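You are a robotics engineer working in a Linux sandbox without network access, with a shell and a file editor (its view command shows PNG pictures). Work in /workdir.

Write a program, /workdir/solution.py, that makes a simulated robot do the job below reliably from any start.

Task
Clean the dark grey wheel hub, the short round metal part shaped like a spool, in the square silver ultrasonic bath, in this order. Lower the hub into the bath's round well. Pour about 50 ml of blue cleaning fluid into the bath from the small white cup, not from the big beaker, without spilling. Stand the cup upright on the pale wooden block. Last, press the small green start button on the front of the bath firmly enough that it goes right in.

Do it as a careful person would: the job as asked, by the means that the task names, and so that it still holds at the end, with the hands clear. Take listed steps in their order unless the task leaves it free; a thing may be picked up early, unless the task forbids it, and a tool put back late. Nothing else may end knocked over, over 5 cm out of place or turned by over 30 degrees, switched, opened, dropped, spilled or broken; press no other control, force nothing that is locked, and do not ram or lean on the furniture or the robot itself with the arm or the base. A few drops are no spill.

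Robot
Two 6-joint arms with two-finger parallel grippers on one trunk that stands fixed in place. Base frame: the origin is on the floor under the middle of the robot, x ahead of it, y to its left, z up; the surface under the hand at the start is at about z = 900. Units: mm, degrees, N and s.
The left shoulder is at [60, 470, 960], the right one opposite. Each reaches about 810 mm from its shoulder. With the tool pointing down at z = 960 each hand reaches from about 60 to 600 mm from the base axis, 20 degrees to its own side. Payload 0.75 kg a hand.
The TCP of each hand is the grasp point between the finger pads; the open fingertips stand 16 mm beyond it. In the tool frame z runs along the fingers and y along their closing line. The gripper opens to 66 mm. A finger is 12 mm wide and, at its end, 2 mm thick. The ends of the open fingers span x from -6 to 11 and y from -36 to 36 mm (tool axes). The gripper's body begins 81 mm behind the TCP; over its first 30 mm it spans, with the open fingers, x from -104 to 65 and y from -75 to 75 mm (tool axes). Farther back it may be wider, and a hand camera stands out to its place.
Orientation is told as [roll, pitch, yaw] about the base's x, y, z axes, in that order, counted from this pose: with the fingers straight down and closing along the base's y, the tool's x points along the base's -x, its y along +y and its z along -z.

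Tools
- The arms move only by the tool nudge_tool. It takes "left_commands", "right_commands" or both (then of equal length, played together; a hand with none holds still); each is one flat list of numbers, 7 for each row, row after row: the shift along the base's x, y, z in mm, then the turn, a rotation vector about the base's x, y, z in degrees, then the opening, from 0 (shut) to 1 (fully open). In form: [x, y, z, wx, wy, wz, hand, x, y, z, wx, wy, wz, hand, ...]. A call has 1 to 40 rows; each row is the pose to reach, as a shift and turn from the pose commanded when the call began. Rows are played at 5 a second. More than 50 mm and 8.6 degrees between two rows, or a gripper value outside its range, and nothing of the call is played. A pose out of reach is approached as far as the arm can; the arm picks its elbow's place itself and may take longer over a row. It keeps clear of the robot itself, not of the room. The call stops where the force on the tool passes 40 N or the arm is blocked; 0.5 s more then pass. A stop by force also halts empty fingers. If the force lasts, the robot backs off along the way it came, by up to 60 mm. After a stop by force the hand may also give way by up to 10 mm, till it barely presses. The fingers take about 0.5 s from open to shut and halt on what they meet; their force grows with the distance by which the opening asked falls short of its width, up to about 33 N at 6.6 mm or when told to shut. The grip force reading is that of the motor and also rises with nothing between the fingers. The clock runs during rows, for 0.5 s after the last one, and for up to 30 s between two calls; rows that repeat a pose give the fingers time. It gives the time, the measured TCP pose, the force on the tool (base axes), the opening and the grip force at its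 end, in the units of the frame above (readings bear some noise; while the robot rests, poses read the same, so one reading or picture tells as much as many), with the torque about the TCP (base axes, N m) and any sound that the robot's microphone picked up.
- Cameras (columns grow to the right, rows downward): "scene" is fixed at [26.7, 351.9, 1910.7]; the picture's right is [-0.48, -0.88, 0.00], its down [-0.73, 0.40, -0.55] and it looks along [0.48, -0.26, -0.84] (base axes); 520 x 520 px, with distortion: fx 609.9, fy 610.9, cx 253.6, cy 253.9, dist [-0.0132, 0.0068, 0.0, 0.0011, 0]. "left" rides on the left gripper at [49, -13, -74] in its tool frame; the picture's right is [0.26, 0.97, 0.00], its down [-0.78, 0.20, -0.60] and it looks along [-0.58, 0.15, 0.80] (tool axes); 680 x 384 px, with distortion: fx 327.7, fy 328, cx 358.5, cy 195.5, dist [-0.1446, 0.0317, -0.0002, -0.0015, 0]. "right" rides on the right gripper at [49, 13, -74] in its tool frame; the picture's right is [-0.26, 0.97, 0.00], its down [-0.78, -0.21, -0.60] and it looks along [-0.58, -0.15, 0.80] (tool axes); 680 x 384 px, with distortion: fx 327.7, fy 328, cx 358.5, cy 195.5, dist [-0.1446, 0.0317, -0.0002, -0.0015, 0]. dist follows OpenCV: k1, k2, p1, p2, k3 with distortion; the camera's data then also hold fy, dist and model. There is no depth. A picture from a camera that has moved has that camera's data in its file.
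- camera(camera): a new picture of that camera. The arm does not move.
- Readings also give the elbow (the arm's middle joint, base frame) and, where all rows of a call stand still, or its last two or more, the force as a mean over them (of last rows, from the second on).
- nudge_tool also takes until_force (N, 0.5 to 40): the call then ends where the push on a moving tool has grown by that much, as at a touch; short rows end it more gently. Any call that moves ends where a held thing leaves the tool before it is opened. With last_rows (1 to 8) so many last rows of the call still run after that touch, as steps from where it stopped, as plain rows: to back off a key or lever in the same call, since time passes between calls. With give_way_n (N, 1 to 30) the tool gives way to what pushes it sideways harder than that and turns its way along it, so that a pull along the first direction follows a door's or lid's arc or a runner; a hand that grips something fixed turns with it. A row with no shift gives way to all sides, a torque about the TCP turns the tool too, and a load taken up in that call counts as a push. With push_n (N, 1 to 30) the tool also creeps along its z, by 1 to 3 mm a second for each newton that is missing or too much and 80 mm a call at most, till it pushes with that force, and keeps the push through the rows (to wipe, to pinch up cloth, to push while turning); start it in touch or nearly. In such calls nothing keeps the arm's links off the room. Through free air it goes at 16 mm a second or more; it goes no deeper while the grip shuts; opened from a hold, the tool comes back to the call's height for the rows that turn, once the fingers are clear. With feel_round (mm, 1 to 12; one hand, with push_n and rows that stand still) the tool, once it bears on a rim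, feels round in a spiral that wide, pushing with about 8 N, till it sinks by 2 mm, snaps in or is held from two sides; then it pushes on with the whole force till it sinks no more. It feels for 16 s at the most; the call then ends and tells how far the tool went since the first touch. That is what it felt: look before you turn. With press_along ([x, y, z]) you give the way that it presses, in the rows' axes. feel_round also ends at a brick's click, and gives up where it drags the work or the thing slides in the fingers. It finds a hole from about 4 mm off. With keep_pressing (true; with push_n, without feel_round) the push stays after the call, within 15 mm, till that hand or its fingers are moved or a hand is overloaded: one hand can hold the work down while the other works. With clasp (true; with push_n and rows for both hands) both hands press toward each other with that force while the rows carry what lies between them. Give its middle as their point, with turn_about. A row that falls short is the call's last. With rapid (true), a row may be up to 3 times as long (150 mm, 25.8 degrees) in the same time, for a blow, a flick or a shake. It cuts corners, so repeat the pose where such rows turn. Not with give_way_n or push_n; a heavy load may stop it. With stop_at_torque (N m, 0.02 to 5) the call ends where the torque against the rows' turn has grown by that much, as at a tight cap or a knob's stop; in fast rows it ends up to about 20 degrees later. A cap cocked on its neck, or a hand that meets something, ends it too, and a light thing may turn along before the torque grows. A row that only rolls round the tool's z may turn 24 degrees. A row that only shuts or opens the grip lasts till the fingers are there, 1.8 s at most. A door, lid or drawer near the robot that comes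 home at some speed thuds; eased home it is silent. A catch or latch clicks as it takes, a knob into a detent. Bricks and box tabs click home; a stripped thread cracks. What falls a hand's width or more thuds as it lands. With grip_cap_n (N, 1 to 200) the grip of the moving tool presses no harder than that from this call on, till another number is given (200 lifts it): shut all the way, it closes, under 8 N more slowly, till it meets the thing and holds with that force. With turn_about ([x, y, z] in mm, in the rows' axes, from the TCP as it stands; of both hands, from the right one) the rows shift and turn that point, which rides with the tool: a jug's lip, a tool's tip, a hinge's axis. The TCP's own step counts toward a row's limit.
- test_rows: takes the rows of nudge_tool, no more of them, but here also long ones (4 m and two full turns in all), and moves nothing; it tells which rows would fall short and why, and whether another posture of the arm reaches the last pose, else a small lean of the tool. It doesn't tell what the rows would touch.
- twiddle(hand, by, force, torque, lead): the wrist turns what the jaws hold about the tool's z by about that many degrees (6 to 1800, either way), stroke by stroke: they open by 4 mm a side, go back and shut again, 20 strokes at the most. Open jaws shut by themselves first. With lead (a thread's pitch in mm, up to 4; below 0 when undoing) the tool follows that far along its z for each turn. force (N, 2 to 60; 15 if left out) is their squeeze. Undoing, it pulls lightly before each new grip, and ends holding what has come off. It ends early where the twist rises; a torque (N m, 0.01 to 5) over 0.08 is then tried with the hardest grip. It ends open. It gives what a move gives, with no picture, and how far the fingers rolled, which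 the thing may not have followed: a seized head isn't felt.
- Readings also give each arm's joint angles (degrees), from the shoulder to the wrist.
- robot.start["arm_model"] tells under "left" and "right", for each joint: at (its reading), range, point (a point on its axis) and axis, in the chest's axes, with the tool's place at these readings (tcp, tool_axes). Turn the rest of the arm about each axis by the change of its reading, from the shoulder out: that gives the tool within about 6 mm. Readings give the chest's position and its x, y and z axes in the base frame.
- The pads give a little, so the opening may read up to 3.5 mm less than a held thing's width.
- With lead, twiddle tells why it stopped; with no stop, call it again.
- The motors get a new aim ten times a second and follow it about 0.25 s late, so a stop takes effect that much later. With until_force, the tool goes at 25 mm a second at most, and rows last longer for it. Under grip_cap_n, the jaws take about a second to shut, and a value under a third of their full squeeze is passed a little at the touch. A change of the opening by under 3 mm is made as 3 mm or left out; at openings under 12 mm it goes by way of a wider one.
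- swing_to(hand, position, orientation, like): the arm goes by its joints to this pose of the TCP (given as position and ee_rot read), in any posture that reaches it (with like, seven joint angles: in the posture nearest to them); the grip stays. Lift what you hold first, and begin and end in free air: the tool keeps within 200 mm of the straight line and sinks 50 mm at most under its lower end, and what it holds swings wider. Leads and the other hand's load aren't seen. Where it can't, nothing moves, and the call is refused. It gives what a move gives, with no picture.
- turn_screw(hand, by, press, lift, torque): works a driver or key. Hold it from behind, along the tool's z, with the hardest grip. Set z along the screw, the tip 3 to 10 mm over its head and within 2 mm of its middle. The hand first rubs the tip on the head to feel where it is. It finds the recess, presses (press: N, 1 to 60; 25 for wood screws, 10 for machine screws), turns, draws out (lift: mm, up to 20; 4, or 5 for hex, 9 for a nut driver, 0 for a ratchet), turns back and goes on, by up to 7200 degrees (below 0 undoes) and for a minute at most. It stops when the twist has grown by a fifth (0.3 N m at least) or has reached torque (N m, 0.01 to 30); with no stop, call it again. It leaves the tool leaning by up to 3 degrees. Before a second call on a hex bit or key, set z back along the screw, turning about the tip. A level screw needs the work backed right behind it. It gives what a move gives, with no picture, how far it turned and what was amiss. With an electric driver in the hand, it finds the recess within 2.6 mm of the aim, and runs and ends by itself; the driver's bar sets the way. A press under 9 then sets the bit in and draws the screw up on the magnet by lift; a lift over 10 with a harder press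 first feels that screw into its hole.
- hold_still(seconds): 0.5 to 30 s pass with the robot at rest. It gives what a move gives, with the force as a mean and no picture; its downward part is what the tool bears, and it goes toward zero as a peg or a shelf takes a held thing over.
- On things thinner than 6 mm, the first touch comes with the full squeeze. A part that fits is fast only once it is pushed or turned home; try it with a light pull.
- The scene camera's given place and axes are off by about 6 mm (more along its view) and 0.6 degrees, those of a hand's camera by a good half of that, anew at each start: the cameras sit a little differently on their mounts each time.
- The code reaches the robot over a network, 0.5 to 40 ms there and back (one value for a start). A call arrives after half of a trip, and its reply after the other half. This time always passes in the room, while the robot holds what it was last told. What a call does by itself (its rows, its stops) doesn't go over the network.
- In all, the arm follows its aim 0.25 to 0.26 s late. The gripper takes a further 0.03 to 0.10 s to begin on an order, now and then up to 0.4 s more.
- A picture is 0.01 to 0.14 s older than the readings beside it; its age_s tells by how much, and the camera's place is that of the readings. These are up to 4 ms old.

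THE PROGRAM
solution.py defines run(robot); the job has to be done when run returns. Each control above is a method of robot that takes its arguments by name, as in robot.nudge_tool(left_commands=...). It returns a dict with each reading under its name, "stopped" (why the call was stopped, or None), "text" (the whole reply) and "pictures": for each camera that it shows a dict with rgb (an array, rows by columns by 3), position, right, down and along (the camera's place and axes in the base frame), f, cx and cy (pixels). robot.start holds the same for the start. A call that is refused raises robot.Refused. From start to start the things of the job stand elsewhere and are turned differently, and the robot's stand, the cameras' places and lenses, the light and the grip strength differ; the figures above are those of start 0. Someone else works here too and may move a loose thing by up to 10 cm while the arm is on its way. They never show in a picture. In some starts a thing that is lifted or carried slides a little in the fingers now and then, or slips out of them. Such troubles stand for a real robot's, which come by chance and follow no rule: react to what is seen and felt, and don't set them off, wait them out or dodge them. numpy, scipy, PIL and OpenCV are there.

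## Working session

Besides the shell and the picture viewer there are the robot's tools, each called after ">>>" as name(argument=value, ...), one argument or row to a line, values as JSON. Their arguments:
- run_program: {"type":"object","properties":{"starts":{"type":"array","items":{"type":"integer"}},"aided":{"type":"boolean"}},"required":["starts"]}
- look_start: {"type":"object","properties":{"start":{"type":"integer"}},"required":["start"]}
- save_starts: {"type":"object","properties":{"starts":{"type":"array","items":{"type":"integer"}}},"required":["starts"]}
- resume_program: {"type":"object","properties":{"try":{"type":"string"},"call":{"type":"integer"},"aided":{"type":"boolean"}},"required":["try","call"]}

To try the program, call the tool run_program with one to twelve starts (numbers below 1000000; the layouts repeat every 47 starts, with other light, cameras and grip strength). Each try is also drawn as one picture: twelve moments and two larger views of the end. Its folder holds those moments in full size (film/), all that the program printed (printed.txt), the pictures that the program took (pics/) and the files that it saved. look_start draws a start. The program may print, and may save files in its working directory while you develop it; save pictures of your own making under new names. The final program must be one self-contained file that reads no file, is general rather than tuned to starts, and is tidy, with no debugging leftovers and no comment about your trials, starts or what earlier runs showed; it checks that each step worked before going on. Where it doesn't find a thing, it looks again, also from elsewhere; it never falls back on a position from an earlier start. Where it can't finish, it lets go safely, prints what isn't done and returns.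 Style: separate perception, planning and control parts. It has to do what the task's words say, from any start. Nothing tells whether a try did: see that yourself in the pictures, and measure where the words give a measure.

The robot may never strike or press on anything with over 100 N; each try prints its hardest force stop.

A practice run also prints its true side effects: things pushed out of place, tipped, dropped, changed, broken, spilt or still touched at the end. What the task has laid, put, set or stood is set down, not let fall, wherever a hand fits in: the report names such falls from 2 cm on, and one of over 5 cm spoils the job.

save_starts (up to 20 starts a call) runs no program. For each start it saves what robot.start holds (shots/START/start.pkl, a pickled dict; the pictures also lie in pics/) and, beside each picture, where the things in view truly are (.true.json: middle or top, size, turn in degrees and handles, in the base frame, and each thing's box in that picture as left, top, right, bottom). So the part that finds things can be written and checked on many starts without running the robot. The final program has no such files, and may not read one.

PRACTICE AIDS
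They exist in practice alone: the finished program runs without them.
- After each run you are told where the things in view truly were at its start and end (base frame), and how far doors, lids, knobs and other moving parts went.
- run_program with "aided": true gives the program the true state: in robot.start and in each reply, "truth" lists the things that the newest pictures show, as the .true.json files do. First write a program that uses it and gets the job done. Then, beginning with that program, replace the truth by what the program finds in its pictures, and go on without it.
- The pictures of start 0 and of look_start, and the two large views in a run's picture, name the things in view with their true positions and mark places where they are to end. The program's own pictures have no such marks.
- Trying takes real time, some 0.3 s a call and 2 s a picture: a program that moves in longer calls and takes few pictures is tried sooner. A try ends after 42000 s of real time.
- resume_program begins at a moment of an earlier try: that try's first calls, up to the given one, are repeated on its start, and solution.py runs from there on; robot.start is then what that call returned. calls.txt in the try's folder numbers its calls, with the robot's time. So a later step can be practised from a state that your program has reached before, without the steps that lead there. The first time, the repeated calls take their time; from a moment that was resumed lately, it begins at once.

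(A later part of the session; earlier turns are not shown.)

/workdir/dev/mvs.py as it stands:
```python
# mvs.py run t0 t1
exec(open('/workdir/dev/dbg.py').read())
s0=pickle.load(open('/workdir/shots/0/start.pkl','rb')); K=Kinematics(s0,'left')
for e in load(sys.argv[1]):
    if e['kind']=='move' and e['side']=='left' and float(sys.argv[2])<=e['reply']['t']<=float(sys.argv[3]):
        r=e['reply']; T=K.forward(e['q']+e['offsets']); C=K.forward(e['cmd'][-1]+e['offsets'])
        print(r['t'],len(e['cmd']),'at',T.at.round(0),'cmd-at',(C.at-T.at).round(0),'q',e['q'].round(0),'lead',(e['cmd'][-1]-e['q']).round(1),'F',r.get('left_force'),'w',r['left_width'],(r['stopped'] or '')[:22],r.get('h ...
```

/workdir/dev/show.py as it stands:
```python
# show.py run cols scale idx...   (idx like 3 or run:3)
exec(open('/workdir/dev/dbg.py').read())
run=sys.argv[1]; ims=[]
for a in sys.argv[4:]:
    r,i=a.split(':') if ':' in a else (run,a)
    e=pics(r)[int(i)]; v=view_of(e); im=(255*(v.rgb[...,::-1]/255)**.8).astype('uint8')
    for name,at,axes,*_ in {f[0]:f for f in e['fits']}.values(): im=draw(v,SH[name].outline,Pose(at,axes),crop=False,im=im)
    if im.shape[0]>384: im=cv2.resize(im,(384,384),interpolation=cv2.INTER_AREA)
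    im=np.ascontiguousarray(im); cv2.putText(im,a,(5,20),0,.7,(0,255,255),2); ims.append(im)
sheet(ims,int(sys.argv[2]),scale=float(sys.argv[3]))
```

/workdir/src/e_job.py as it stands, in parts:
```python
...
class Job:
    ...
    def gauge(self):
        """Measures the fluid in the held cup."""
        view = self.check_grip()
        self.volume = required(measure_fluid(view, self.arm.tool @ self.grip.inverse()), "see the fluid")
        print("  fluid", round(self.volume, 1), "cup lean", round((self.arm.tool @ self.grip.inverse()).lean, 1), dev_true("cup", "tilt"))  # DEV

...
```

```bash
cd /workdir && for r in runs/023_* runs/024_*; do echo "== $r"; awk '/cup held/{h=1} h&&/grip/{print "   ",$0; h=0} /POUR|LEFT|cup lean/{print}' $r/out.txt | sed 's/pinch.*//; s/  */ /g' | tr '\n' '|' | sed 's/grip //g; s/width//g; s/cup lean/L/g; s/true//g'; echo; done
```

```text
== runs/023_start0
 [-3.8 6.4 18.9] tilt 43.9  56.8 t 91.1 | [-3.3 7. 19.5] tilt 43.4  56.8 t 91.1 | fluid 88.4 L 1.1 ('', 1)| [-3.4 7.1 19.5] tilt 43.2  56.8 t 103.6 | fluid 92.0 L 5.9 ('', 6)| [-4. 6.5 18.9] tilt 43.7  56.8 t 115.5 | L 30.1 ('', 30)|POUR t 115.5 V 92.0 last 63.4| [-3.9 7.1 17.7] tilt 41.1  56.0 t 126.2 | fluid 39.8 L 3.2 ('', 4)|LEFT 39.8 poured 52.2 t 126.2|
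== runs/023_start15
 [-2.9 6.8 27.4] tilt 44.4  58.1 t 80.5 | [-2.9 6.8 27.4] tilt 44.4  58.1 t 80.5 | fluid 96.9 L 1.5 ('', 1)| [-2.3 7.3 28.1] tilt 43.9  58.1 t 92.5 | fluid 97.0 L 4.3 ('', 2)| [-3. 6.8 27.5] tilt 44.3  58.1 t 103.1 | L 28.1 ('', 26)|POUR t 103.1 V 97.0 last 61.6| [-3.3 6.6 27. ] tilt 45.5  58.1 t 111.0 | fluid 52.0 L 1.2 ('', 1)|LEFT 52.0 poured 44.9 t 111.0|
== runs/023_start2
 [-7. 3.6 25.4] tilt 44.0  58.2 t 109.7 | [-7.1 3.5 25.3] tilt 44.0  58.2 t 109.7 | fluid 72.5 L 2.8 ('', 1)| [-7. 3.5 25.3] tilt 44.1  58.2 t 117.1 | fluid 71.8 L 0.3 ('', 2)| [-7. 3.5 25.2] tilt 44.2  58.2 t 120.8 | L 35.4 ('', 37)|POUR t 120.8 V 71.8 last 72.4| [-6.7 3.9 25.8] tilt 43.1  58.0 t 127.0 | fluid 18.0 L 1.6 ('', 2)|LEFT 18.0 poured 53.8 t 127.0|
== runs/023_start22
 [-7.3 3. 25.4] tilt 44.6  58.0 t 113.7 | [-7.4 3. 25.4] tilt 44.6  58.0 t 113.7 | fluid 94.6 L 1.1 ('', 1)| [-7.3 3. 25.2] tilt 45.7  58.0 t 119.1 | fluid 95.0 L 0.8 ('', 1)| [-7.5 3.6 25.8] tilt 45.0  58.0 t 124.5 | L 28.4 ('', 29)|POUR t 124.5 V 95.0 last 62.3| [-7.2 3. 25.3] tilt 44.9  57.7 t 130.1 | fluid 44.3 L 0.9 ('', 1)|LEFT 44.3 poured 50.7 t 130.1|
== runs/023_start26
 [-7.9 3.6 25.6] tilt 44.0  58.5 t 97.4 | [-7.9 3.6 25.6] tilt 44.0  58.5 t 97.4 | fluid 82.1 L 0.9 ('', 1)| [-7.9 3.4 25.2] tilt 45.2  58.5 t 106.7 | fluid 82.7 L 1.1 ('', 2)| [-9.3 5.4 25.8] tilt 41.6  58.5 t 119.1 | L 33.4 ('', 34)|POUR t 119.1 V 82.7 last 67.2| [-7.8 3.8 25.3] tilt 44.0  58.5 t 125.0 | fluid 26.6 L 0.7 ('', 2)|LEFT 26.6 poured 56.1 t 125.0|
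== runs/023_start34
 [-8.5 2.3 25.7] tilt 44.1  57.5 t 77.8 | [-8.5 2.3 25.7] tilt 44.1  57.5 t 77.8 | fluid 73.9 L 0.7 ('', 0)| [-8.3 2.4 25.5] tilt 45.4  57.5 t 86.8 | fluid 74.6 L 9.4 ('', 10)| [-6.5 -2. 29.2] tilt 49.6  57.5 t 90.4 | L 27.8 ('', 35)|POUR t 90.4 V 74.6 last 71.0| [-8.8 2.5 22.3] tilt 43.4  56.7 t 97.0 | fluid 17.3 L 8.2 ('', 10)|LEFT 17.3 poured 57.3 t 97.0|
== runs/023_start6
 [-1.1 7.1 26.8] tilt 43.4  58.6 t 89.4 | [-1.1 7.1 26.8] tilt 43.3  58.6 t 89.4 | fluid 69.6 L 1.9 ('', 1)| [-1.3 7. 26.8] tilt 42.3  58.6 t 105.3 | fluid 70.2 L 11.7 ('', 10)| [-2.2 6.5 26.1] tilt 42.9  58.6 t 113.3 | L 37.5 ('', 36)|POUR t 113.3 V 70.2 last 73.3| [-2.3 6.5 25.9] tilt 44.2  58.2 t 131.4 | fluid 22.1 L 14.5 ('', 14)|LEFT 22.1 poured 48.1 t 131.4|
== runs/023_start7
 [-6.8 3.8 26.8] tilt 44.3  58.0 t 93.9 | [-6.8 3.8 26.8] tilt 44.3  58.0 t 93.9 | fluid 93.4 L 0.9 ('', 1)| [-6.7 3.7 26.5] tilt 45.7  58.0 t 101.5 | fluid 94.6 L 1.5 ('', 2)| [-6.7 4.5 27.2] tilt 44.9  58.0 t 106.2 | L 28.8 ('', 29)|POUR t 106.2 V 94.6 last 62.5| [-6.8 3.6 26.5] tilt 45.6  57.7 t 112.3 | fluid 46.8 L 1.0 ('', 2)|LEFT 46.8 poured 47.8 t 112.3|
== runs/024_start13
 [-5.6 3. 26.2] tilt 52.5  59.1 t 99.7 | [-5.6 3. 26.2] tilt 52.5  59.1 t 99.7 | fluid 93.3 L 8.8 ('', 1)| [-3.9 3.3 26.7] tilt 54.5  59.1 t 106.1 | fluid 97.9 L 3.0 ('', 9)| [-6. 3.5 26.4] tilt 52.1  59.1 t 111.0 | L 25.3 ('', 22)|POUR t 111.0 V 97.9 last 61.2| [-6.1 3.7 27.8] tilt 43.2  58.9 t 120.6 | fluid 68.1 L 11.9 ('', 11)|LEFT 68.1 poured 29.7 t 120.6| [-6.1 3.7 27.8] tilt 43.2  58.9 t 133.7 | fluid 70.1 L 0.4 ('', 1)| [-6.1 3.7 27.8] tilt 43.2  58.9 t 142.4 | L 36.2 ('', 37)|POUR t 142.4 V 70.1 last 61.2| [-6.1 3.7 27.8] tilt 43.2  58.9 t 150.4 | fluid 48.4 L 2.9 ('', 3)|LEFT 48.4 poured 49.5 t 150.4|
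== runs/024_start19
 [-0.4 6.5 27.7] tilt 43.3  58.1 t 88.7 | [-0.4 6.6 27.7] tilt 43.1  58.1 t 88.7 | fluid 73.4 L 2.2 ('', 0)| [-0.3 6.7 27.8] tilt 42.9  58.1 t 99.3 | fluid 74.3 L 1.5 ('', 0)| [-0.8 6.7 27.5] tilt 43.1  58.1 t 109.8 | L 35.0 ('', 34)|POUR t 109.8 V 74.3 last 71.2| [-0.8 6.6 27.4] tilt 43.3  58.0 t 115.4 | fluid 28.3 L 1.1 ('', 0)|LEFT 28.3 poured 46.0 t 115.4|
== runs/024_start20
 [-4.6 7.9 18.8] tilt 41.1  57.3 t 95.4 | [-4.6 7.9 18.8] tilt 41.1  57.3 t 95.4 | fluid 96.7 L 3.3 ('', 1)| [-4.4 7.9 18.7] tilt 41.2  57.3 t 103.8 | fluid 95.9 L 0.5 ('', 3)| [-4.5 7.9 18.8] tilt 41.1  57.3 t 106.2 | L 27.8 ('', 27)|POUR t 106.2 V 95.9 last 62.0| [-4.6 7.9 18.8] tilt 41.1  57.0 t 113.8 | fluid 46.3 L 2.6 ('', 2)|LEFT 46.3 poured 49.7 t 113.8|
== runs/024_start21
 [-7.4 2.8 27. ] tilt 45.6  58.6 t 80.2 | [-7.4 2.8 27. ] tilt 45.6  58.6 t 80.2 | fluid 88.5 L 1.1 ('', 0)| [-7.5 2.8 27. ] tilt 45.6  58.6 t 86.3 | fluid 88.2 L 0.1 ('', 1)| [-7.4 2.7 26.9] tilt 45.6  58.6 t 91.2 | L 30.6 ('', 31)|POUR t 91.2 V 88.2 last 64.9| [-7.5 2.7 26.9] tilt 45.7  58.5 t 96.8 | fluid 39.9 L 0.5 ('', 2)|LEFT 39.9 poured 48.3 t 96.8|
== runs/024_start23
 [-4.8 3. 29.9] tilt 44.6  59.2 t 89.5 | [-4.8 3. 29.9] tilt 44.6  59.2 t 89.5 | fluid 69.0 L 0.4 ('', 0)| [-2. 0.2 26.6] tilt 65.0  56.8 t 95.6 | fluid 46.5 L 20.7 ('', 8)| [ 2.6 -1.1 27.1] tilt 44.9  56.8 t 99.3 | fluid 76.0 L 19.3 ('', 28)| [ 2. -2.4 25.4] tilt 38.3  56.8 t 104.3 | fluid 70.2 L 8.1 ('', 10)| [ 2. -2.4 25.4] tilt 38.3  56.8 t 112.0 | L 36.6 ('', 39)|POUR t 112.0 V 70.2 last 73.3| [ 2.2 -2.5 25.4] tilt 38.5  56.0 t 118.0 | fluid 14.3 L 1.3 ('', 3)|LEFT 14.3 poured 55.9 t 118.0|
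== runs/024_start24
 [-8.3 -1. 26.7] tilt 44.5  59.2 t 163.2 | [-8.3 -1. 26.7] tilt 44.5  59.2 t 163.2 | fluid 72.3 L 0.7 ('', 0)| [-8.2 -1. 26.6] tilt 44.6  59.2 t 171.3 | fluid 71.6 L 8.2 ('', 9)| [-8.2 -1.1 26.6] tilt 44.7  59.2 t 175.7 | fluid 71.8 L 0.4 ('', 1)| [-8.2 -1. 26.6] tilt 44.7  59.2 t 180.2 | L 35.0 ('', 35)|POUR t 180.2 V 71.8 last 72.4| [-8.2 -1. 26.6] tilt 44.6  58.9 t 187.8 | fluid 16.9 L 0.6 ('', 2)|LEFT 16.9 poured 54.9 t 187.8|
== runs/024_start27
 [-7.4 0.6 26.4] tilt 45.4  59.3 t 145.5 | [-7.6 0.6 26.4] tilt 45.1  59.3 t 145.5 | fluid 73.2 L 0.2 ('', 0)| [-6.1 0.4 26.5] tilt 45.4  58.5 t 154.1 | fluid 73.3 L 7.9 ('', 8)| [-6. 0.4 26.6] tilt 45.5  58.5 t 158.2 | L 34.6 ('', 36)|POUR t 158.2 V 73.3 last 71.6| [-0.9 1. 22.1] tilt 48.9  56.2 t 166.6 | fluid 22.1 L 4.2 ('', 5)|LEFT 22.1 poured 51.2 t 166.6|
== runs/024_start28
 [-8.1 0.2 26.3] tilt 45.3  59.2 t 99.6 | [-8.2 0.2 26.3] tilt 45.3  59.2 t 99.6 | fluid 71.2 L 0.6 ('', 0)| [-8.2 0.4 26.4] tilt 45.2  59.2 t 106.5 | fluid 71.5 L 0.5 ('', 1)| [-8.1 0.4 26.5] tilt 45.2  59.2 t 112.5 | L 35.5 ('', 37)|POUR t 112.5 V 71.5 last 72.6| [-8.3 0.4 26.4] tilt 45.1  58.8 t 118.1 | fluid 16.4 L 0.3 ('', 2)|LEFT 16.4 poured 55.1 t 118.1|
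== runs/024_start30
 [-2.9 5.7 24.9] tilt 43.9  58.0 t 86.8 | [-2.9 5.7 24.9] tilt 43.9  58.0 t 86.8 | fluid 68.8 L 1.0 ('', 0)| [-2.9 5.7 24.9] tilt 43.9  58.0 t 100.6 | fluid 69.8 L 2.0 ('', 1)| [-2.9 5.7 25. ] tilt 43.8  58.0 t 111.4 | L 36.3 ('', 36)|POUR t 111.4 V 69.8 last 73.5| [-2.9 5.7 25. ] tilt 43.8  57.5 t 122.2 | fluid 12.1 L 0.6 ('', 0)|LEFT 12.1 poured 57.6 t 122.2|
== runs/024_start35
 [-7.9 3.3 26.2] tilt 44.4  57.8 t 88.1 | [-7.9 3.3 26.2] tilt 44.4  57.8 t 88.1 | fluid 75.4 L 1.0 ('', 1)| [-7.9 3.2 26.1] tilt 44.5  57.8 t 96.6 | fluid 75.9 L 0.3 ('', 1)| [-7.9 3. 26.3] tilt 44.6  57.8 t 103.9 | L 34.0 ('', 35)|POUR t 103.9 V 75.9 last 70.4| [-7.9 3.2 26.1] tilt 44.5  57.8 t 111.3 | fluid 25.6 L 4.2 ('', 4)|LEFT 25.6 poured 50.3 t 111.3|
== runs/024_start36
 [-7.2 3.3 26.5] tilt 44.7  59.1 t 87.2 | [-7.2 3.3 26.5] tilt 44.7  59.1 t 87.2 | fluid 81.3 L 0.4 ('', 0)| [-1.5 0.9 23.4] tilt 43.6  57.0 t 94.3 | fluid 81.0 L 2.8 ('', 3)| [-1.5 0.9 23.4] tilt 43.7  57.0 t 96.1 | fluid 81.5 L 6.0 ('', 6)| [-1.4 0.9 23.5] tilt 43.7  57.0 t 100.9 | L 33.4 ('', 34)|POUR t 100.9 V 81.5 last 67.8| [ 2. -0.6 22.1] tilt 44.6  55.7 t 106.5 | fluid 30.7 L 2.5 ('', 3)|LEFT 30.7 poured 50.7 t 106.5|
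== runs/024_start53
 [-6.6 4.6 26.9] tilt 42.9  58.0 t 89.1 | [-6.6 4.6 26.9] tilt 42.9  58.0 t 89.1 | fluid 80.9 L 1.7 ('', 1)| [-6.6 4.6 26.8] tilt 42.9  58.0 t 101.8 | fluid 81.7 L 10.9 ('', 10)| [-6.6 4.6 26.8] tilt 43.0  58.0 t 105.8 | L 32.3 ('', 32)|POUR t 105.8 V 81.7 last 67.7| [-6.6 4.6 26.9] tilt 42.9  57.6 t 114.0 | fluid 31.9 L 10.7 ('', 10)|LEFT 31.9 poured 49.8 t 114.0|
```

```bash
cd /workdir && python3 dev/show.py 24.13 3 0.8 31 33 34 37 38 42 && python3 dev/mvs.py 24.13 95 125
```

```text
95.9 5 at [434.  16. 926.] cmd-at [ 3. -3.  9.] q [-56.  27.  89.  40.  28. 125.] lead [ 0.1 -0.3 -0.9  0.3 -0.  -0.2] F [-10.4, 13.8, 1.9] w 65.9  
98.4 8 at [437.  15. 927.] cmd-at [ 2. -3.  9.] q [-56.  27.  89.  40.  28. 124.] lead [-0.  -0.4 -0.8 -0.3 -0.   0.4] F [-8.6, 15.0, 1.2] w 59.1  
99.7 4 at [435.  15. 951.] cmd-at [ 3. -2. 36.] q [-56.  25.  86.  35.  32. 130.] lead [-0.  -2.8 -1.   0.9  0.2 -0.8] F [-0.1, 0.0, -10.2] w 59.1  
106.1 24 at [ 593.  121. 1097.] cmd-at [ 2.  1. 14.] q [-40.  28.  59.  31.  47. 140.] lead [ 0.2 -0.3 -1.5 -0.1  0.4  0.2] F [-18.6, 15.6, -9.4] w 59.1  
111.0 19 at [ 619.  103. 1085.] cmd-at [ 1.  1. 10.] q [-31.  40.  36.  -6.  59. 157.] lead [ 0.2 -0.5 -0.5 -0.4 -0.3  0.2] F [-6.2, 2.2, 0.7] w 59.1  
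115.8 21 at [ 572.  106. 1152.] cmd-at [-10.   5.  40.] q [-34.  32.  36.  -4.  67. 157.] lead [-0.2 -3.3 -0.5  0.3 -0.3  0.1] F [0.1, 0.0, -9.4] w 58.9  
120.6 21 at [ 484. -141.  994.] cmd-at [ 1. -1. 18.] q [-58.  58.  24.  19.  44. 158.] lead [ 0.  -1.  -0.3  0.2 -0.8 -0.2] F [-14.0, 24.3, -2.3] w 58.9  
```

View /workdir/viz/a.png

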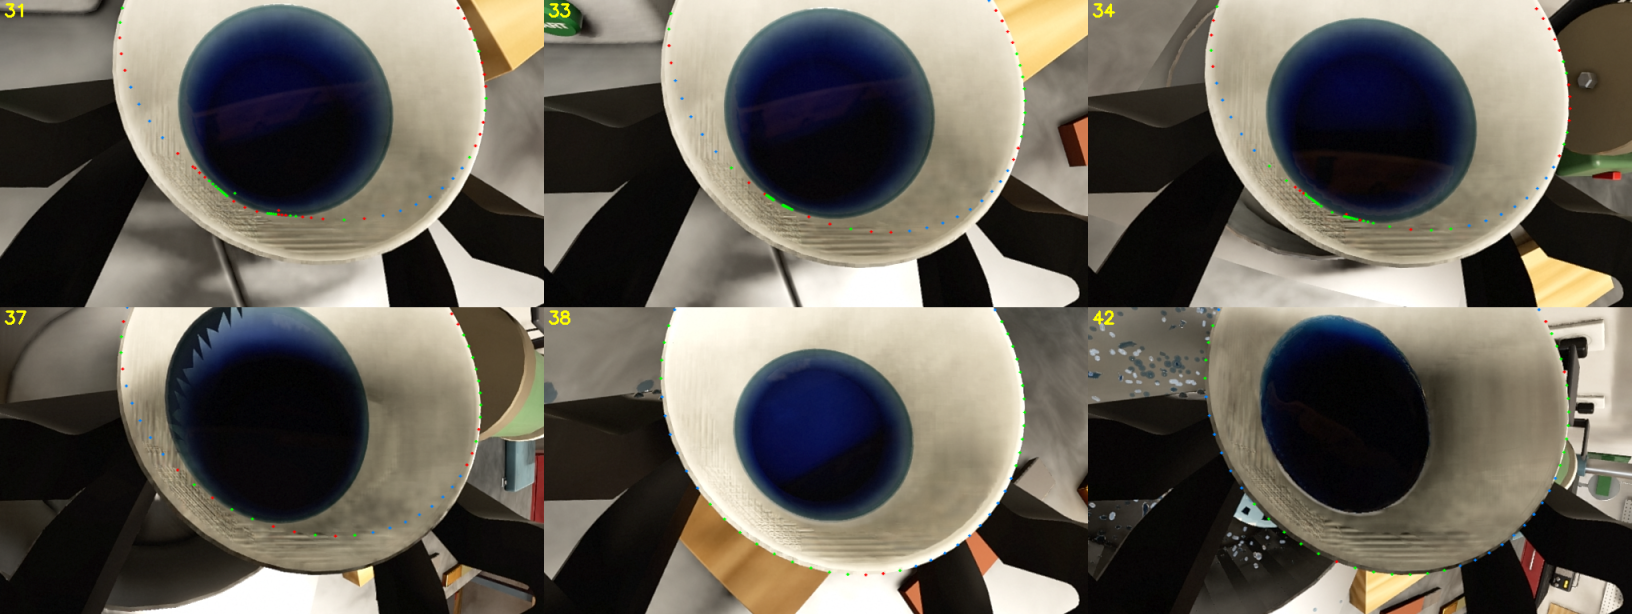

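```bash
cd /workdir && cat src/b_percep.py
```

```text
# ----------------------------------------------------------------------------
# Perception: pictures
# ----------------------------------------------------------------------------

# Colour mixes in which the inner side of an edge is the higher one.
BRIGHT, DARK, WOOD, GREEN, EITHER = range(5)
MIXES = np.array([[0.33, 0.34, 0.33], [-0.33, -0.34, -0.33], [1.2, 0.0, -0.9],
                  [-1.0, 2.0, -1.0], [0.33, 0.34, 0.33]], np.float32)
FAINT_EDGE = 0.02
NOISE_FLOOR = 25.0


class View:
    """A picture with its camera's model and a mask of what the fingers hide."""

    def __init__(self, picture):
        self.rgb = np.asarray(picture["rgb"], np.float32)
        self.smooth = cv2.GaussianBlur(self.rgb, (0, 0), 0.7)
        u, _, v = np.linalg.svd(np.array([picture[k] for k in ("right", "down", "along")], float).T)
        self.pose = Pose(np.array(picture["position"], float), u @ v)
        self.focal = np.array([picture["f"], picture.get("fy", picture["f"])], float)
        self.centre = np.array([picture["cx"], picture["cy"]], float)
        self.dist = [float(k) for k in picture.get("dist", [0.0] * 5)]
        self.free = np.zeros(self.rgb.shape[:2], np.uint8)
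        self.free[3:-3, 3:-3] = 1

    def project(self, points):
        seen = self.pose.local(points)
        depth = np.maximum(seen[..., 2], 1.0)
        x, y = np.clip(seen[..., 0] / depth, -3, 3), np.clip(seen[..., 1] / depth, -3, 3)
        k1, k2, p1, p2, k3 = self.dist
        r = x * x + y * y
        gain = 1 + r * (k1 + r * (k2 + r * k3))
        return np.stack([x * gain + 2 * p1 * x * y + p2 * (r + 2 * x * x),
                         y * gain + p1 * (r + 2 * y * y) + 2 * p2 * x * y], -1) * self.focal + self.centre

    def index(self, pixels):
        """Rows and columns; pixels off the picture go to its masked border."""
        rows, columns = self.free.shape
        return (np.clip(pixels[..., 1] + 0.5, 0, rows - 1).astype(int),
                np.clip(pixels[..., 0] + 0.5, 0, columns - 1).astype(int))

    def shows(self, pixels):
        return self.free[self.index(pixels)] > 0

    def hide(self, points):
        """Masks the convex hull of these points."""
        hull = cv2.convexHull(np.clip(self.project(points), -5000, 5000).astype(np.int32))
        cv2.fillConvexPoly(self.free, hull, 0)

    def scale(self, point):
        """Pixels per mm at this point."""
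        return self.focal[0] / max(length(point - self.pose.at), 40.0)

    def sample(self, pixels):
        """RGB at fractional pixels."""
        where = [pixels[..., 1], pixels[..., 0]]
        return np.stack([map_coordinates(self.smooth[..., k], where, order=1, mode="nearest")
                         for k in range(3)], -1)

    def edge_directions(self, mix, blur):
        """The gradient of a colour mix as complex numbers, of size 1 at clear edges."""
        tone = cv2.GaussianBlur(np.log(self.smooth + NOISE_FLOOR) @ MIXES[mix], (0, 0), blur)
        rows, columns = np.gradient(tone)
        gradient = (columns + 1j * rows) * math.hypot(blur, 1.0)
        return (gradient / np.hypot(np.abs(gradient), 2 * FAINT_EDGE) * self.free).astype(np.complex64)


# ----------------------------------------------------------------------------
# Perception: outlines
#
# An outline is an array with a row for each sample of a visible edge: the
# point, the edge's direction (inner side to the left, as seen) and the colour
# mix.  The functions take the camera's place in the thing's own frame, whose
# origin is the middle of its foot.
# ----------------------------------------------------------------------------

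HAND_SHADE = 155.0  # a thing nearer than this to the hand's camera may lie in the hand's shade


def ring(radius, z, mix, count=36):
    angles = (np.arange(count) + 0.5) * 2 * np.pi / count
    c, s, one = np.cos(angles), np.sin(angles), np.ones(count)
    return np.c_[radius * c, radius * s, z * one, -s, c, 0 * one, mix * one]


def line(start, end, mix, count):
    start, end = np.array(start, float), np.array(end, float)
    shares = (np.arange(count)[:, None] + 1.0) / (count + 1)
    return np.c_[start + shares * (end - start), np.tile(unit(end - start), (count, 1)), np.full(count, mix)]


def reversed_edge(edge):
    return edge * [1, 1, 1, -1, -1, -1, 1]


def facing(edge, eye, taper=0.0):
    """Which samples of a ring lie on the side of a cone that faces the eye."""
    normals = np.c_[unit(edge[:, :2]), np.full(len(edge), -taper)]
    return ((eye - edge[:, :3]) * normals).sum(1) > 0


def cone_sides(foot_radius, foot_z, top_radius, top_z, eye, mix, count):
    """The two straight edges that a cone shows."""
    radius_at_eye = foot_radius + (top_radius - foot_radius) * (eye[2] - foot_z) / (top_z - foot_z)
    if radius_at_eye >= length(eye[:2]):
        return np.zeros((0, 7))
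    half = math.degrees(math.acos(max(radius_at_eye / length(eye[:2]), -1.0)))
    right, left = (about_z(bearing_of(eye) + a)[:, 0] for a in (half, -half))
    return np.vstack([line(right * foot_radius + UP * foot_z, right * top_radius + UP * top_z, mix, count),
                      line(left * top_radius + UP * top_z, left * foot_radius + UP * foot_z, mix, count)])


def passes_at(points, eye, z):
    """How far from the axis the sight lines of points cross a height; inf if they do not."""
    share = (z - points[:, 2]) / np.maximum(eye[2] - points[:, 2], 1e-6)
    radius = np.linalg.norm(points[:, :2] + share[:, None] * (eye[:2] - points[:, :2]), axis=1)
    return np.where((share > 1e-6) & (share < 1), radius, np.inf)


def hub_outline(eye):
    flange, under = ring(HUB_RADIUS, 42.0, EITHER, 48), ring(HUB_RADIUS, 38.0, EITHER)
    foot = ring(HUB_RADIUS, 4.0, EITHER)
    shoulder, seat = ring(22.0, HUB_SHOULDER_Z, EITHER, 24), ring(BEARING_RADIUS, HUB_SHOULDER_Z, EITHER, 20)
    outline = np.vstack([
        flange, under[facing(under, eye)], foot, shoulder[facing(shoulder, eye)], seat[facing(seat, eye)],
        cone_sides(21.0, 6.0, 21.0, 36.0, eye, EITHER, 5),
        ring(BEARING_RADIUS, HUB_TOP_Z, EITHER, 20), ring(13.3, HUB_TOP_Z, DARK, 24),
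        ring(9.2, HUB_TOP_Z, BRIGHT, 14), ring(6.5, HUB_TOP_Z, DARK, 16)])
    for radius, z in ((21.0, 14), (21.0, 26), (HUB_RADIUS, 38), (HUB_RADIUS, 42), (22.0, HUB_SHOULDER_Z),
                      (BEARING_RADIUS, 50), (BEARING_RADIUS, HUB_TOP_Z)):
        outline = outline[passes_at(outline, eye, z) > radius - 0.3]
    return outline


def vessel_outline(eye, foot_radius, rim_radius, height):
    taper = (rim_radius - foot_radius) / height
    rim, foot = ring(rim_radius, height, BRIGHT, 72), ring(foot_radius, 0.0, EITHER)
    near = facing(rim, eye, taper)
    rim[near | (length(eye) < HAND_SHADE), 6] = EITHER
    return np.vstack([rim[~near], rim[near][::2], foot[facing(foot, eye, taper)],
                      cone_sides(foot_radius, 0.0, rim_radius, height, eye, EITHER, 12)])


def cup_outline(eye):
    return vessel_outline(eye, CUP_FOOT_RADIUS, CUP_RIM_RADIUS, CUP_HEIGHT)


def beaker_outline(eye):
    return vessel_outline(eye, BEAKER_FOOT_RADIUS, BEAKER_RIM_RADIUS, BEAKER_HEIGHT)


def box_sides(half, eye):
    """For each side of a box, counter-clockwise from the -x side: its two foot corners and if it shows."""
    corners = np.array([[-1, 1, 0], [-1, -1, 0], [1, -1, 0], [1, 1, 0]]) * [half[0], half[1], 0.0]
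    pairs = zip(corners, np.roll(corners, -1, 0))
    return [(a, b, np.dot(eye - a, np.cross(b - a, UP)) > 0) for a, b in pairs]


def block_outline(eye):
    sides, top, edges = box_sides(BLOCK_HALF, eye), UP * BLOCK_HEIGHT, []
    for k, (a, b, shows) in enumerate(sides):
        count = int(length(b - a) / 7)
        edges.append(line(a + top, b + top, BRIGHT if shows else WOOD, count))
        if shows:
            edges.append(line(a, b, WOOD, count // 2))
        if shows != sides[k - 1][2]:
            edges.append(line(a + top, a, WOOD, 3) if shows else line(a, a + top, WOOD, 3))
    return np.vstack(edges)


def button_outline(eye):
    """In the bath's frame."""
    seat = Pose(np.r_[PANEL_X, BUTTON[1:]], about_y(-90))
    eye, proud = seat.local(eye), PANEL_X - BUTTON[0] - 1
    face, foot = ring(BUTTON_RADIUS - 0.3, proud, GREEN, 24), ring(BUTTON_RADIUS, 0.0, GREEN, 24)
    outline = np.vstack([face[~facing(face, eye)], foot[facing(foot, eye)]])
    return np.c_[seat.place(outline[:, :3]), outline[:, 3:6] @ seat.axes.T, outline[:, 6]]


def bath_outline(eye):
    """The bath's front faces its own -x."""
    sides, top, edges = box_sides((BATH_HALF, BATH_HALF), eye), UP * BATH_TOP_Z, []
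    above = eye[2] > BATH_HEIGHT + 10
    if above:
        floor = ring(WELL_FLOOR_RADIUS, WELL_FLOOR_Z, EITHER, 30)
        edges += [ring(WELL_RADIUS, BATH_HEIGHT, EITHER, 48), floor[passes_at(floor, eye, BATH_HEIGHT) < WELL_RADIUS - 3]]
    for k, (a, b, shows) in enumerate(sides):
        if shows or above:
            edges.append(line(a + top, b + top, DARK if k == 0 and shows and above else EITHER, 20 if k == 0 else 12))
        if shows or sides[k - 1][2]:
            edges.append(line(a + top / 2, a + top, EITHER, 6))
    if sides[0][2]:
        (right, left), (low, high) = DISPLAY_Y, DISPLAY_Z
        corners = [(PANEL_X, y, z) for y, z in ((left, low), (right, low), (right, high), (left, high))]
        edges += [line(corners[k - 1], corners[k], GREEN, 8 if k % 2 else 4) for k in range(4)]
        edges += [line((PANEL_X + 1.5, BATH_HALF, 5.5), (PANEL_X + 1.5, -BATH_HALF, 5.5), BRIGHT, 14), button_outline(eye)]
    return np.vstack(edges)


def colours_at(view, pose, points):
    pixels = view.project(pose.place(points))
    return view.sample(pixels[view.shows(pixels)])


def any_looks(view, pose):
    return 1.0


def front_first(view, pose):
    """The bath's square top fits four ways round; its front is the side toward the robot."""
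    return float(-52 < bearing_of(pose.axes[:, 0]) < 36)


def wood_colour(view, pose):
    """How much of the block's top is pale yellow."""
    shares = np.linspace(-0.85, 0.85, 7)
    points = [(x * BLOCK_HALF[0], y * BLOCK_HALF[1], BLOCK_HEIGHT) for x in shares for y in shares]
    red, green, blue = colours_at(view, pose, points).T
    return float(np.mean((blue < 0.85 * red) & (green > 0.66 * red) & (red > 110))) if len(red) else 0.0


def white_rim(radius, height):
    def share(view, pose):
        colours = colours_at(view, pose, ring(radius - 1.5, height - 0.5, BRIGHT)[:, :3])
        least = 35 if length(view.pose.at - pose.at) < HAND_SHADE else 80
        white = (colours.min(1) > 0.7 * colours.max(1)) & (colours.max(1) > least)
        return float(white.mean()) if len(white) else 0.0
    return share


@dataclass(frozen=True)
class Shape:
    name: str
    outline: object
    height: float
    grain: float  # step of the search for it
    likeness: object = any_looks  # from 0 to 1, by what the outline does not tell
    yaws: tuple = (0.0,)

    @property
    def pivot(self):
        return UP * self.height


HUB = Shape("hub", hub_outline, HUB_TOP_Z, 3.0)
CUP = Shape("cup", cup_outline, CUP_HEIGHT, 5.0, white_rim(CUP_RIM_RADIUS, CUP_HEIGHT))
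BEAKER = Shape("beaker", beaker_outline, BEAKER_HEIGHT, 7.0, white_rim(BEAKER_RIM_RADIUS, BEAKER_HEIGHT))
BLOCK = Shape("block", block_outline, BLOCK_HEIGHT, 9.0, wood_colour, tuple(range(0, 180, 10)))
BATH = Shape("bath", bath_outline, BATH_HEIGHT, 9.0, front_first, tuple(range(-48, 31, 6)))


# ----------------------------------------------------------------------------
# Perception: finding and fitting
# ----------------------------------------------------------------------------

@dataclass(frozen=True)
class Sighting:
    pose: Pose
    support: float = 0.0  # share of the outline in view that has an edge under it
    in_view: float = 0.0  # share of the outline that the picture can show
    doubt: np.ndarray = None  # how far the pose may be off in each of its six freedoms

    @property
    def evidence(self):
        return self.support * math.sqrt(self.in_view)


def trace(view, pose, outline):
    """The outline's pixels and its inward normals there."""
    pixels = view.project(pose.place(outline[:, :3]))
    along = unit(view.project(pose.place(outline[:, :3] + 0.1 * outline[:, 3:6])) - pixels)
    return pixels, np.c_[along[:, 1], -along[:, 0]]


def nearest_edges(view, pixels, normals, mixes, reach):
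    """Along each normal, the offset in pixels and the strength of the likeliest edge."""
    steps = np.arange(-math.ceil(reach) - 1, math.ceil(reach) + 1.1, 0.5)
    places = pixels[:, None] + steps[None, :, None] * normals[:, None]
    colours = view.sample(places)
    tones = (colours * MIXES[mixes][:, None]).sum(2) / (colours.mean((1, 2))[:, None] + NOISE_FLOOR)
    slopes = (tones[:, 4:] - tones[:, :-4]) / 2
    slopes[mixes == EITHER] = np.abs(slopes[mixes == EITHER])
    steps = steps[2:-2]
    peaks = np.zeros_like(slopes, bool)
    peaks[:, 1:-1] = (slopes[:, 1:-1] >= slopes[:, :-2]) & (slopes[:, 1:-1] > slopes[:, 2:])
    peaks &= view.shows(places[:, 2:-2])
    merit = np.sqrt(np.maximum(slopes, 0)) * peaks * np.exp(-(steps / reach) ** 2)
    best, rows = np.clip(merit.argmax(1), 1, len(steps) - 2), np.arange(len(pixels))
    before, at, after = (slopes[rows, best + k] for k in (-1, 0, 1))
    fraction = np.clip(0.5 * (after - before) / np.maximum(2 * at - before - after, 1e-6), -0.5, 0.5)
    return steps[best] + 0.5 * fraction, np.where(merit.max(1) > 0, at, 0.0)


def fit(view, outline_of, pivot, guess, spread, reach):
    """Moves a pose till its outline lies on the picture's edges.

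    spread is how far the guess may be off in each of its six freedoms (mm and
    degrees), reach how far from the outline edges are looked for at first (pixels).
    """
    six, spread = np.zeros(6), np.array(spread, float)
    for span in [max(reach * 0.7 ** k, 2.0) for k in range(8)]:
        pose = guess.nudged(six, pivot)
        outline = outline_of(pose.local(view.pose.at))
        pixels, normals = trace(view, pose, outline)
        shown = view.shows(pixels)
        if shown.sum() < 12:
            return Sighting(pose, doubt=spread)
        outline, pixels, normals = outline[shown], pixels[shown], normals[shown]
        offsets, strengths = nearest_edges(view, pixels, normals, outline[:, 6].astype(int), span)
        slopes = np.stack([((view.project(guess.nudged(six + 0.05 * step, pivot).place(outline[:, :3])) - pixels)
                            * normals).sum(1) / 0.05 for step in np.eye(6)], 1)
        trust, change = np.clip(strengths / FAINT_EDGE - 0.5, 0, 1.5), np.zeros(6)
        for width in (span, span / 2, span / 3, span / 3):
            weights = 0.3 * trust / (1 + ((offsets - slopes @ change) / width) ** 2) ** 2
            covariance = np.linalg.inv((slopes.T * weights) @ slopes + np.diag(spread ** -2))
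            change = covariance @ ((slopes.T * weights) @ offsets - six * spread ** -2)
        six += change
    tolerance = np.clip(0.35 * view.scale(pose.place(pivot)), 1.0, 1.6)
    hits = (np.abs(offsets - slopes @ change) < tolerance) * np.clip(strengths / FAINT_EDGE - 0.5, 0, 1)
    return Sighting(guess.nudged(six, pivot), float(hits.mean()), float(shown.mean()), np.sqrt(np.diag(covariance)))


def candidates(view, shape, low, high, heights, yaws, count):
    """The upright poses in a rectangle whose outlines best follow the picture's edges."""
    blur = max(0.4 * shape.grain * view.scale(np.r_[(low + high) / 2, heights[0] + shape.height]), 0.5)
    fields = {}
    tile = int(100 / shape.grain)
    xs, ys = (np.arange(a, b + 1, shape.grain) for a, b in zip(low, high))
    scores = np.zeros((len(heights), len(yaws), len(xs), len(ys)), np.float32)
    for h, w, i, j in np.ndindex(len(heights), len(yaws), -(-len(xs) // tile), -(-len(ys) // tile)):
        part = (slice(i * tile, (i + 1) * tile), slice(j * tile, (j + 1) * tile))
        grid = np.stack(np.meshgrid(xs[part[0]], ys[part[1]], [heights[h]], indexing="ij"), -1)[:, :, 0]
        middle = standing(*grid.mean((0, 1)), yaws[w])
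        outline = shape.outline(middle.local(view.pose.at))[::2]
        normals = trace(view, middle, outline)[1] @ [1, -1j]
        rows, columns = view.index(view.project(grid[:, :, None] + outline[:, :3] @ middle.axes.T))
        for mix in np.unique(outline[:, 6]).astype(int):
            if mix not in fields:
                fields[mix] = view.edge_directions(mix, blur)
            chosen = outline[:, 6] == mix
            agreement = fields[mix][rows[..., chosen], columns[..., chosen]] * normals[chosen]
            merit = (agreement ** 2).real if mix == EITHER else agreement.real
            scores[h, w, part[0], part[1]] += merit.sum(2) / len(outline)
    poses = []
    for _ in range(count):
        h, w, i, j = np.unravel_index(scores.argmax(), scores.shape)
        poses.append(standing(xs[i], ys[j], heights[h], yaws[w]))
        scores[:, :, max(i - 2, 0):i + 3, max(j - 2, 0):j + 3] = -1
    return poses


SCENE_SPREAD = (50, 50, 1.5, 0.3, 0.3, 20)
HAND_SPREAD = (50, 50, 12, 3, 3, 20)
HELD_SPREAD = (4, 4, 4, 5, 5, 0.1)
SEEN, SURELY_SEEN = 0.45, 0.8  # bounds for a sighting's support


def refine(view, shape, guess, spread, reach):
    sighting = fit(view, shape.outline, shape.pivot, guess, spread, reach)
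    return replace(sighting, support=sighting.support * min(1.0, shape.likeness(view, sighting.pose) / 0.8))


def search(view, shape, low, high, heights, spread, yaws=None):
    """The best sighting of a thing that stands in a rectangle at one of these heights."""
    guesses = candidates(view, shape, np.array(low, float), np.array(high, float), heights, yaws or shape.yaws, 6)
    sightings = [refine(view, shape, guess, spread, 1.5 + 1.2 * shape.grain * view.scale(guess.place(shape.pivot)))
                 for guess in guesses]
    return best_seen(sightings)


def best_seen(sightings):
    return max(sightings, key=lambda sighting: sighting.evidence)


def locate(view, shape, believed, around, spread, yaws=None):
    """A sighting of a standing thing where it is believed to be or, failing that, within some mm of there."""
    sighting = refine(view, shape, believed, spread, 2 + 6 * view.scale(believed.place(shape.pivot)))
    if sighting.support > SURELY_SEEN and sighting.pose.lean < 3.0:
        return sighting
    heights = believed.at[2] + (np.array([0.0, -1.5, 1.5]) * spread[2] if spread[2] > 5 else np.zeros(1))
    return best_seen([sighting, search(view, shape, believed.at[:2] - around, believed.at[:2] + around, heights, spread, yaws)])


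def locate_held(view, shape, tool, grip):
    """A sighting of a thing in the hand, which may have slid down or swung about the fingers' closing line."""
    believed = tool @ grip.inverse()
    best = refine(view, shape, believed, np.divide(HELD_SPREAD, 8), 3)
    slides = itertools.product(range(-15, 26, 5), (0, 9, -9, 18, -18, 27, -27))
    for drop, swing in sorted(slides, key=lambda slide: math.hypot(slide[0], slide[1] / 2)):
        if best.support > SURELY_SEEN - 0.05:
            break
        guess = believed.nudged(np.r_[-drop * UP, swing * tool.axes[:, 1]], grip.at)
        sighting = refine(view, shape, guess, HELD_SPREAD, 4 * view.scale(guess.place(shape.pivot)))
        if sighting.support > best.support + 0.03:
            best = sighting
    return best


# ----------------------------------------------------------------------------
# Perception: the hand in its own camera
# ----------------------------------------------------------------------------

FULL_OPENING = 66.0
FINGER_TIP_X, FINGER_TIP_Z = (-2.0, 8.5), 16.0
# Corners of a finger in the tool frame, with y counted from its tip's inner face.
FINGER_BLADE = np.array([[-2, 0, 16], [8.5, 0, 16], [8.5, 2.5, 16], [-19.5, 4.6, -35], [21, 4.6, -35],
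                         [21.5, 19, -35], [-19.5, 19, -35]], float)
FINGER_ROOT = np.array([[x, y, z] for y in (1.5, 34.0) for x, z in ((24.5, -38), (29, -48), (29, -62), (-26, -52))])


def finger_points(corners, side, opening):
    return (corners + [0, opening / 2, 0]) * [1, side, 1]


def fingers_outline(opening):
    corners = np.array([[-19.5, 5.0, -35], [-2, 0.4, 16], [8.5, 0.4, 16], [8, 2.3, 16], [17, 13, -20]])
    edges = []
    for side in (1, -1):
        a, b, c, d, e = finger_points(corners, side, opening)
        edge = np.vstack([line(a, b, DARK, 24), line(b, c, DARK, 7), line(d, e, DARK, 20)])
        edges.append(reversed_edge(edge) if side > 0 else edge)
    return np.vstack(edges)


def true_mount(view, tool, opening):
    """Where the camera truly sits on the hand, judged by the open fingers; None if they are unclear."""
    outline, pivot = fingers_outline(opening), tool.local(view.pose.at)
    starts = [tool.shifted(tool.axes @ shift) for shift in np.vstack([np.zeros(3), 5 * np.eye(3), -5 * np.eye(3)])]
    best = max((fit(view, lambda eye: outline, pivot, start, (6, 6, 6, 0.35, 0.35, 0.35), 14) for start in starts),
               key=lambda sighting: sighting.support)
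    return best.pose.inverse() @ view.pose if best.support > 0.55 else None


def hide_fingers(view, tool, opening):
    for side in (1, -1):
        for corners in (FINGER_BLADE, FINGER_ROOT):
            view.hide(tool.place(finger_points(corners, side, opening)))
    view.free = cv2.erode(view.free, np.ones((7, 7), np.uint8))


# ----------------------------------------------------------------------------
# Perception: the fluid in the cup
# ----------------------------------------------------------------------------

def cup_bore(z):
    """The cup's inner radius at a height."""
    return CUP_FOOT_RADIUS - CUP_WALL + (CUP_RIM_RADIUS - CUP_FOOT_RADIUS) * z / CUP_HEIGHT


def cup_lining():
    """Points that cover the inside of the cup."""
    wall = [ring(cup_bore(z), z, 0, 120)[:, :3] for z in np.arange(CUP_FLOOR + 0.5, CUP_HEIGHT - 1, 0.5)]
    floor = [ring(r, CUP_FLOOR, 0, int(4 * r) + 1)[:, :3] for r in np.arange(0.5, cup_bore(0), 1.0)]
    return np.vstack(wall + floor)


def fluid_volume(up, level):
    """The ml in the cup below the plane up . point = level, in the cup's frame."""
    slices = np.linspace(CUP_FLOOR, CUP_HEIGHT, 137)
    z = (slices[1:] + slices[:-1]) / 2
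    radius = cup_bore(z)
    chord = np.clip((level - up[2] * z) / max(length(up[:2]), 1e-6) / radius, -1, 1)
    areas = radius ** 2 * (np.pi - np.arccos(chord) + chord * np.sqrt(1 - chord ** 2))
    return float(areas.sum() * (slices[1] - slices[0]) / 1000)


def volume_kept(tilt):
    """The ml that stay in the cup at this tilt."""
    up = about_y(-tilt) @ UP
    return fluid_volume(up, up @ [cup_bore(CUP_HEIGHT), 0, CUP_HEIGHT])


def tilt_keeping(volume):
    tilts = np.arange(95.0, 0.0, -1.0)
    return float(np.interp(volume, [volume_kept(tilt) + 1e-6 * (95 - tilt) for tilt in tilts], tilts))


def measure_fluid(view, cup):
    """The ml below the level that parts the cup's blue inside from its white inside; None if that is hidden."""
    points, up = cup_lining(), cup.axes[2]
    pixels = view.project(cup.place(points))
    seen = view.shows(pixels) & (passes_at(points, cup.local(view.pose.at), CUP_HEIGHT) < cup_bore(CUP_HEIGHT) - 2)
    if seen.sum() < 500:
        return None
    heights, red = points[seen] @ up, view.sample(pixels[seen])[:, 0]
    wet = np.clip((0.55 - red / max(np.percentile(red, 85), 80.0)) / 0.3, 0, 1)
    order = np.argsort(heights)
    return fluid_volume(up, heights[order][np.cumsum(wet[order] - 0.5).argmax()])
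```

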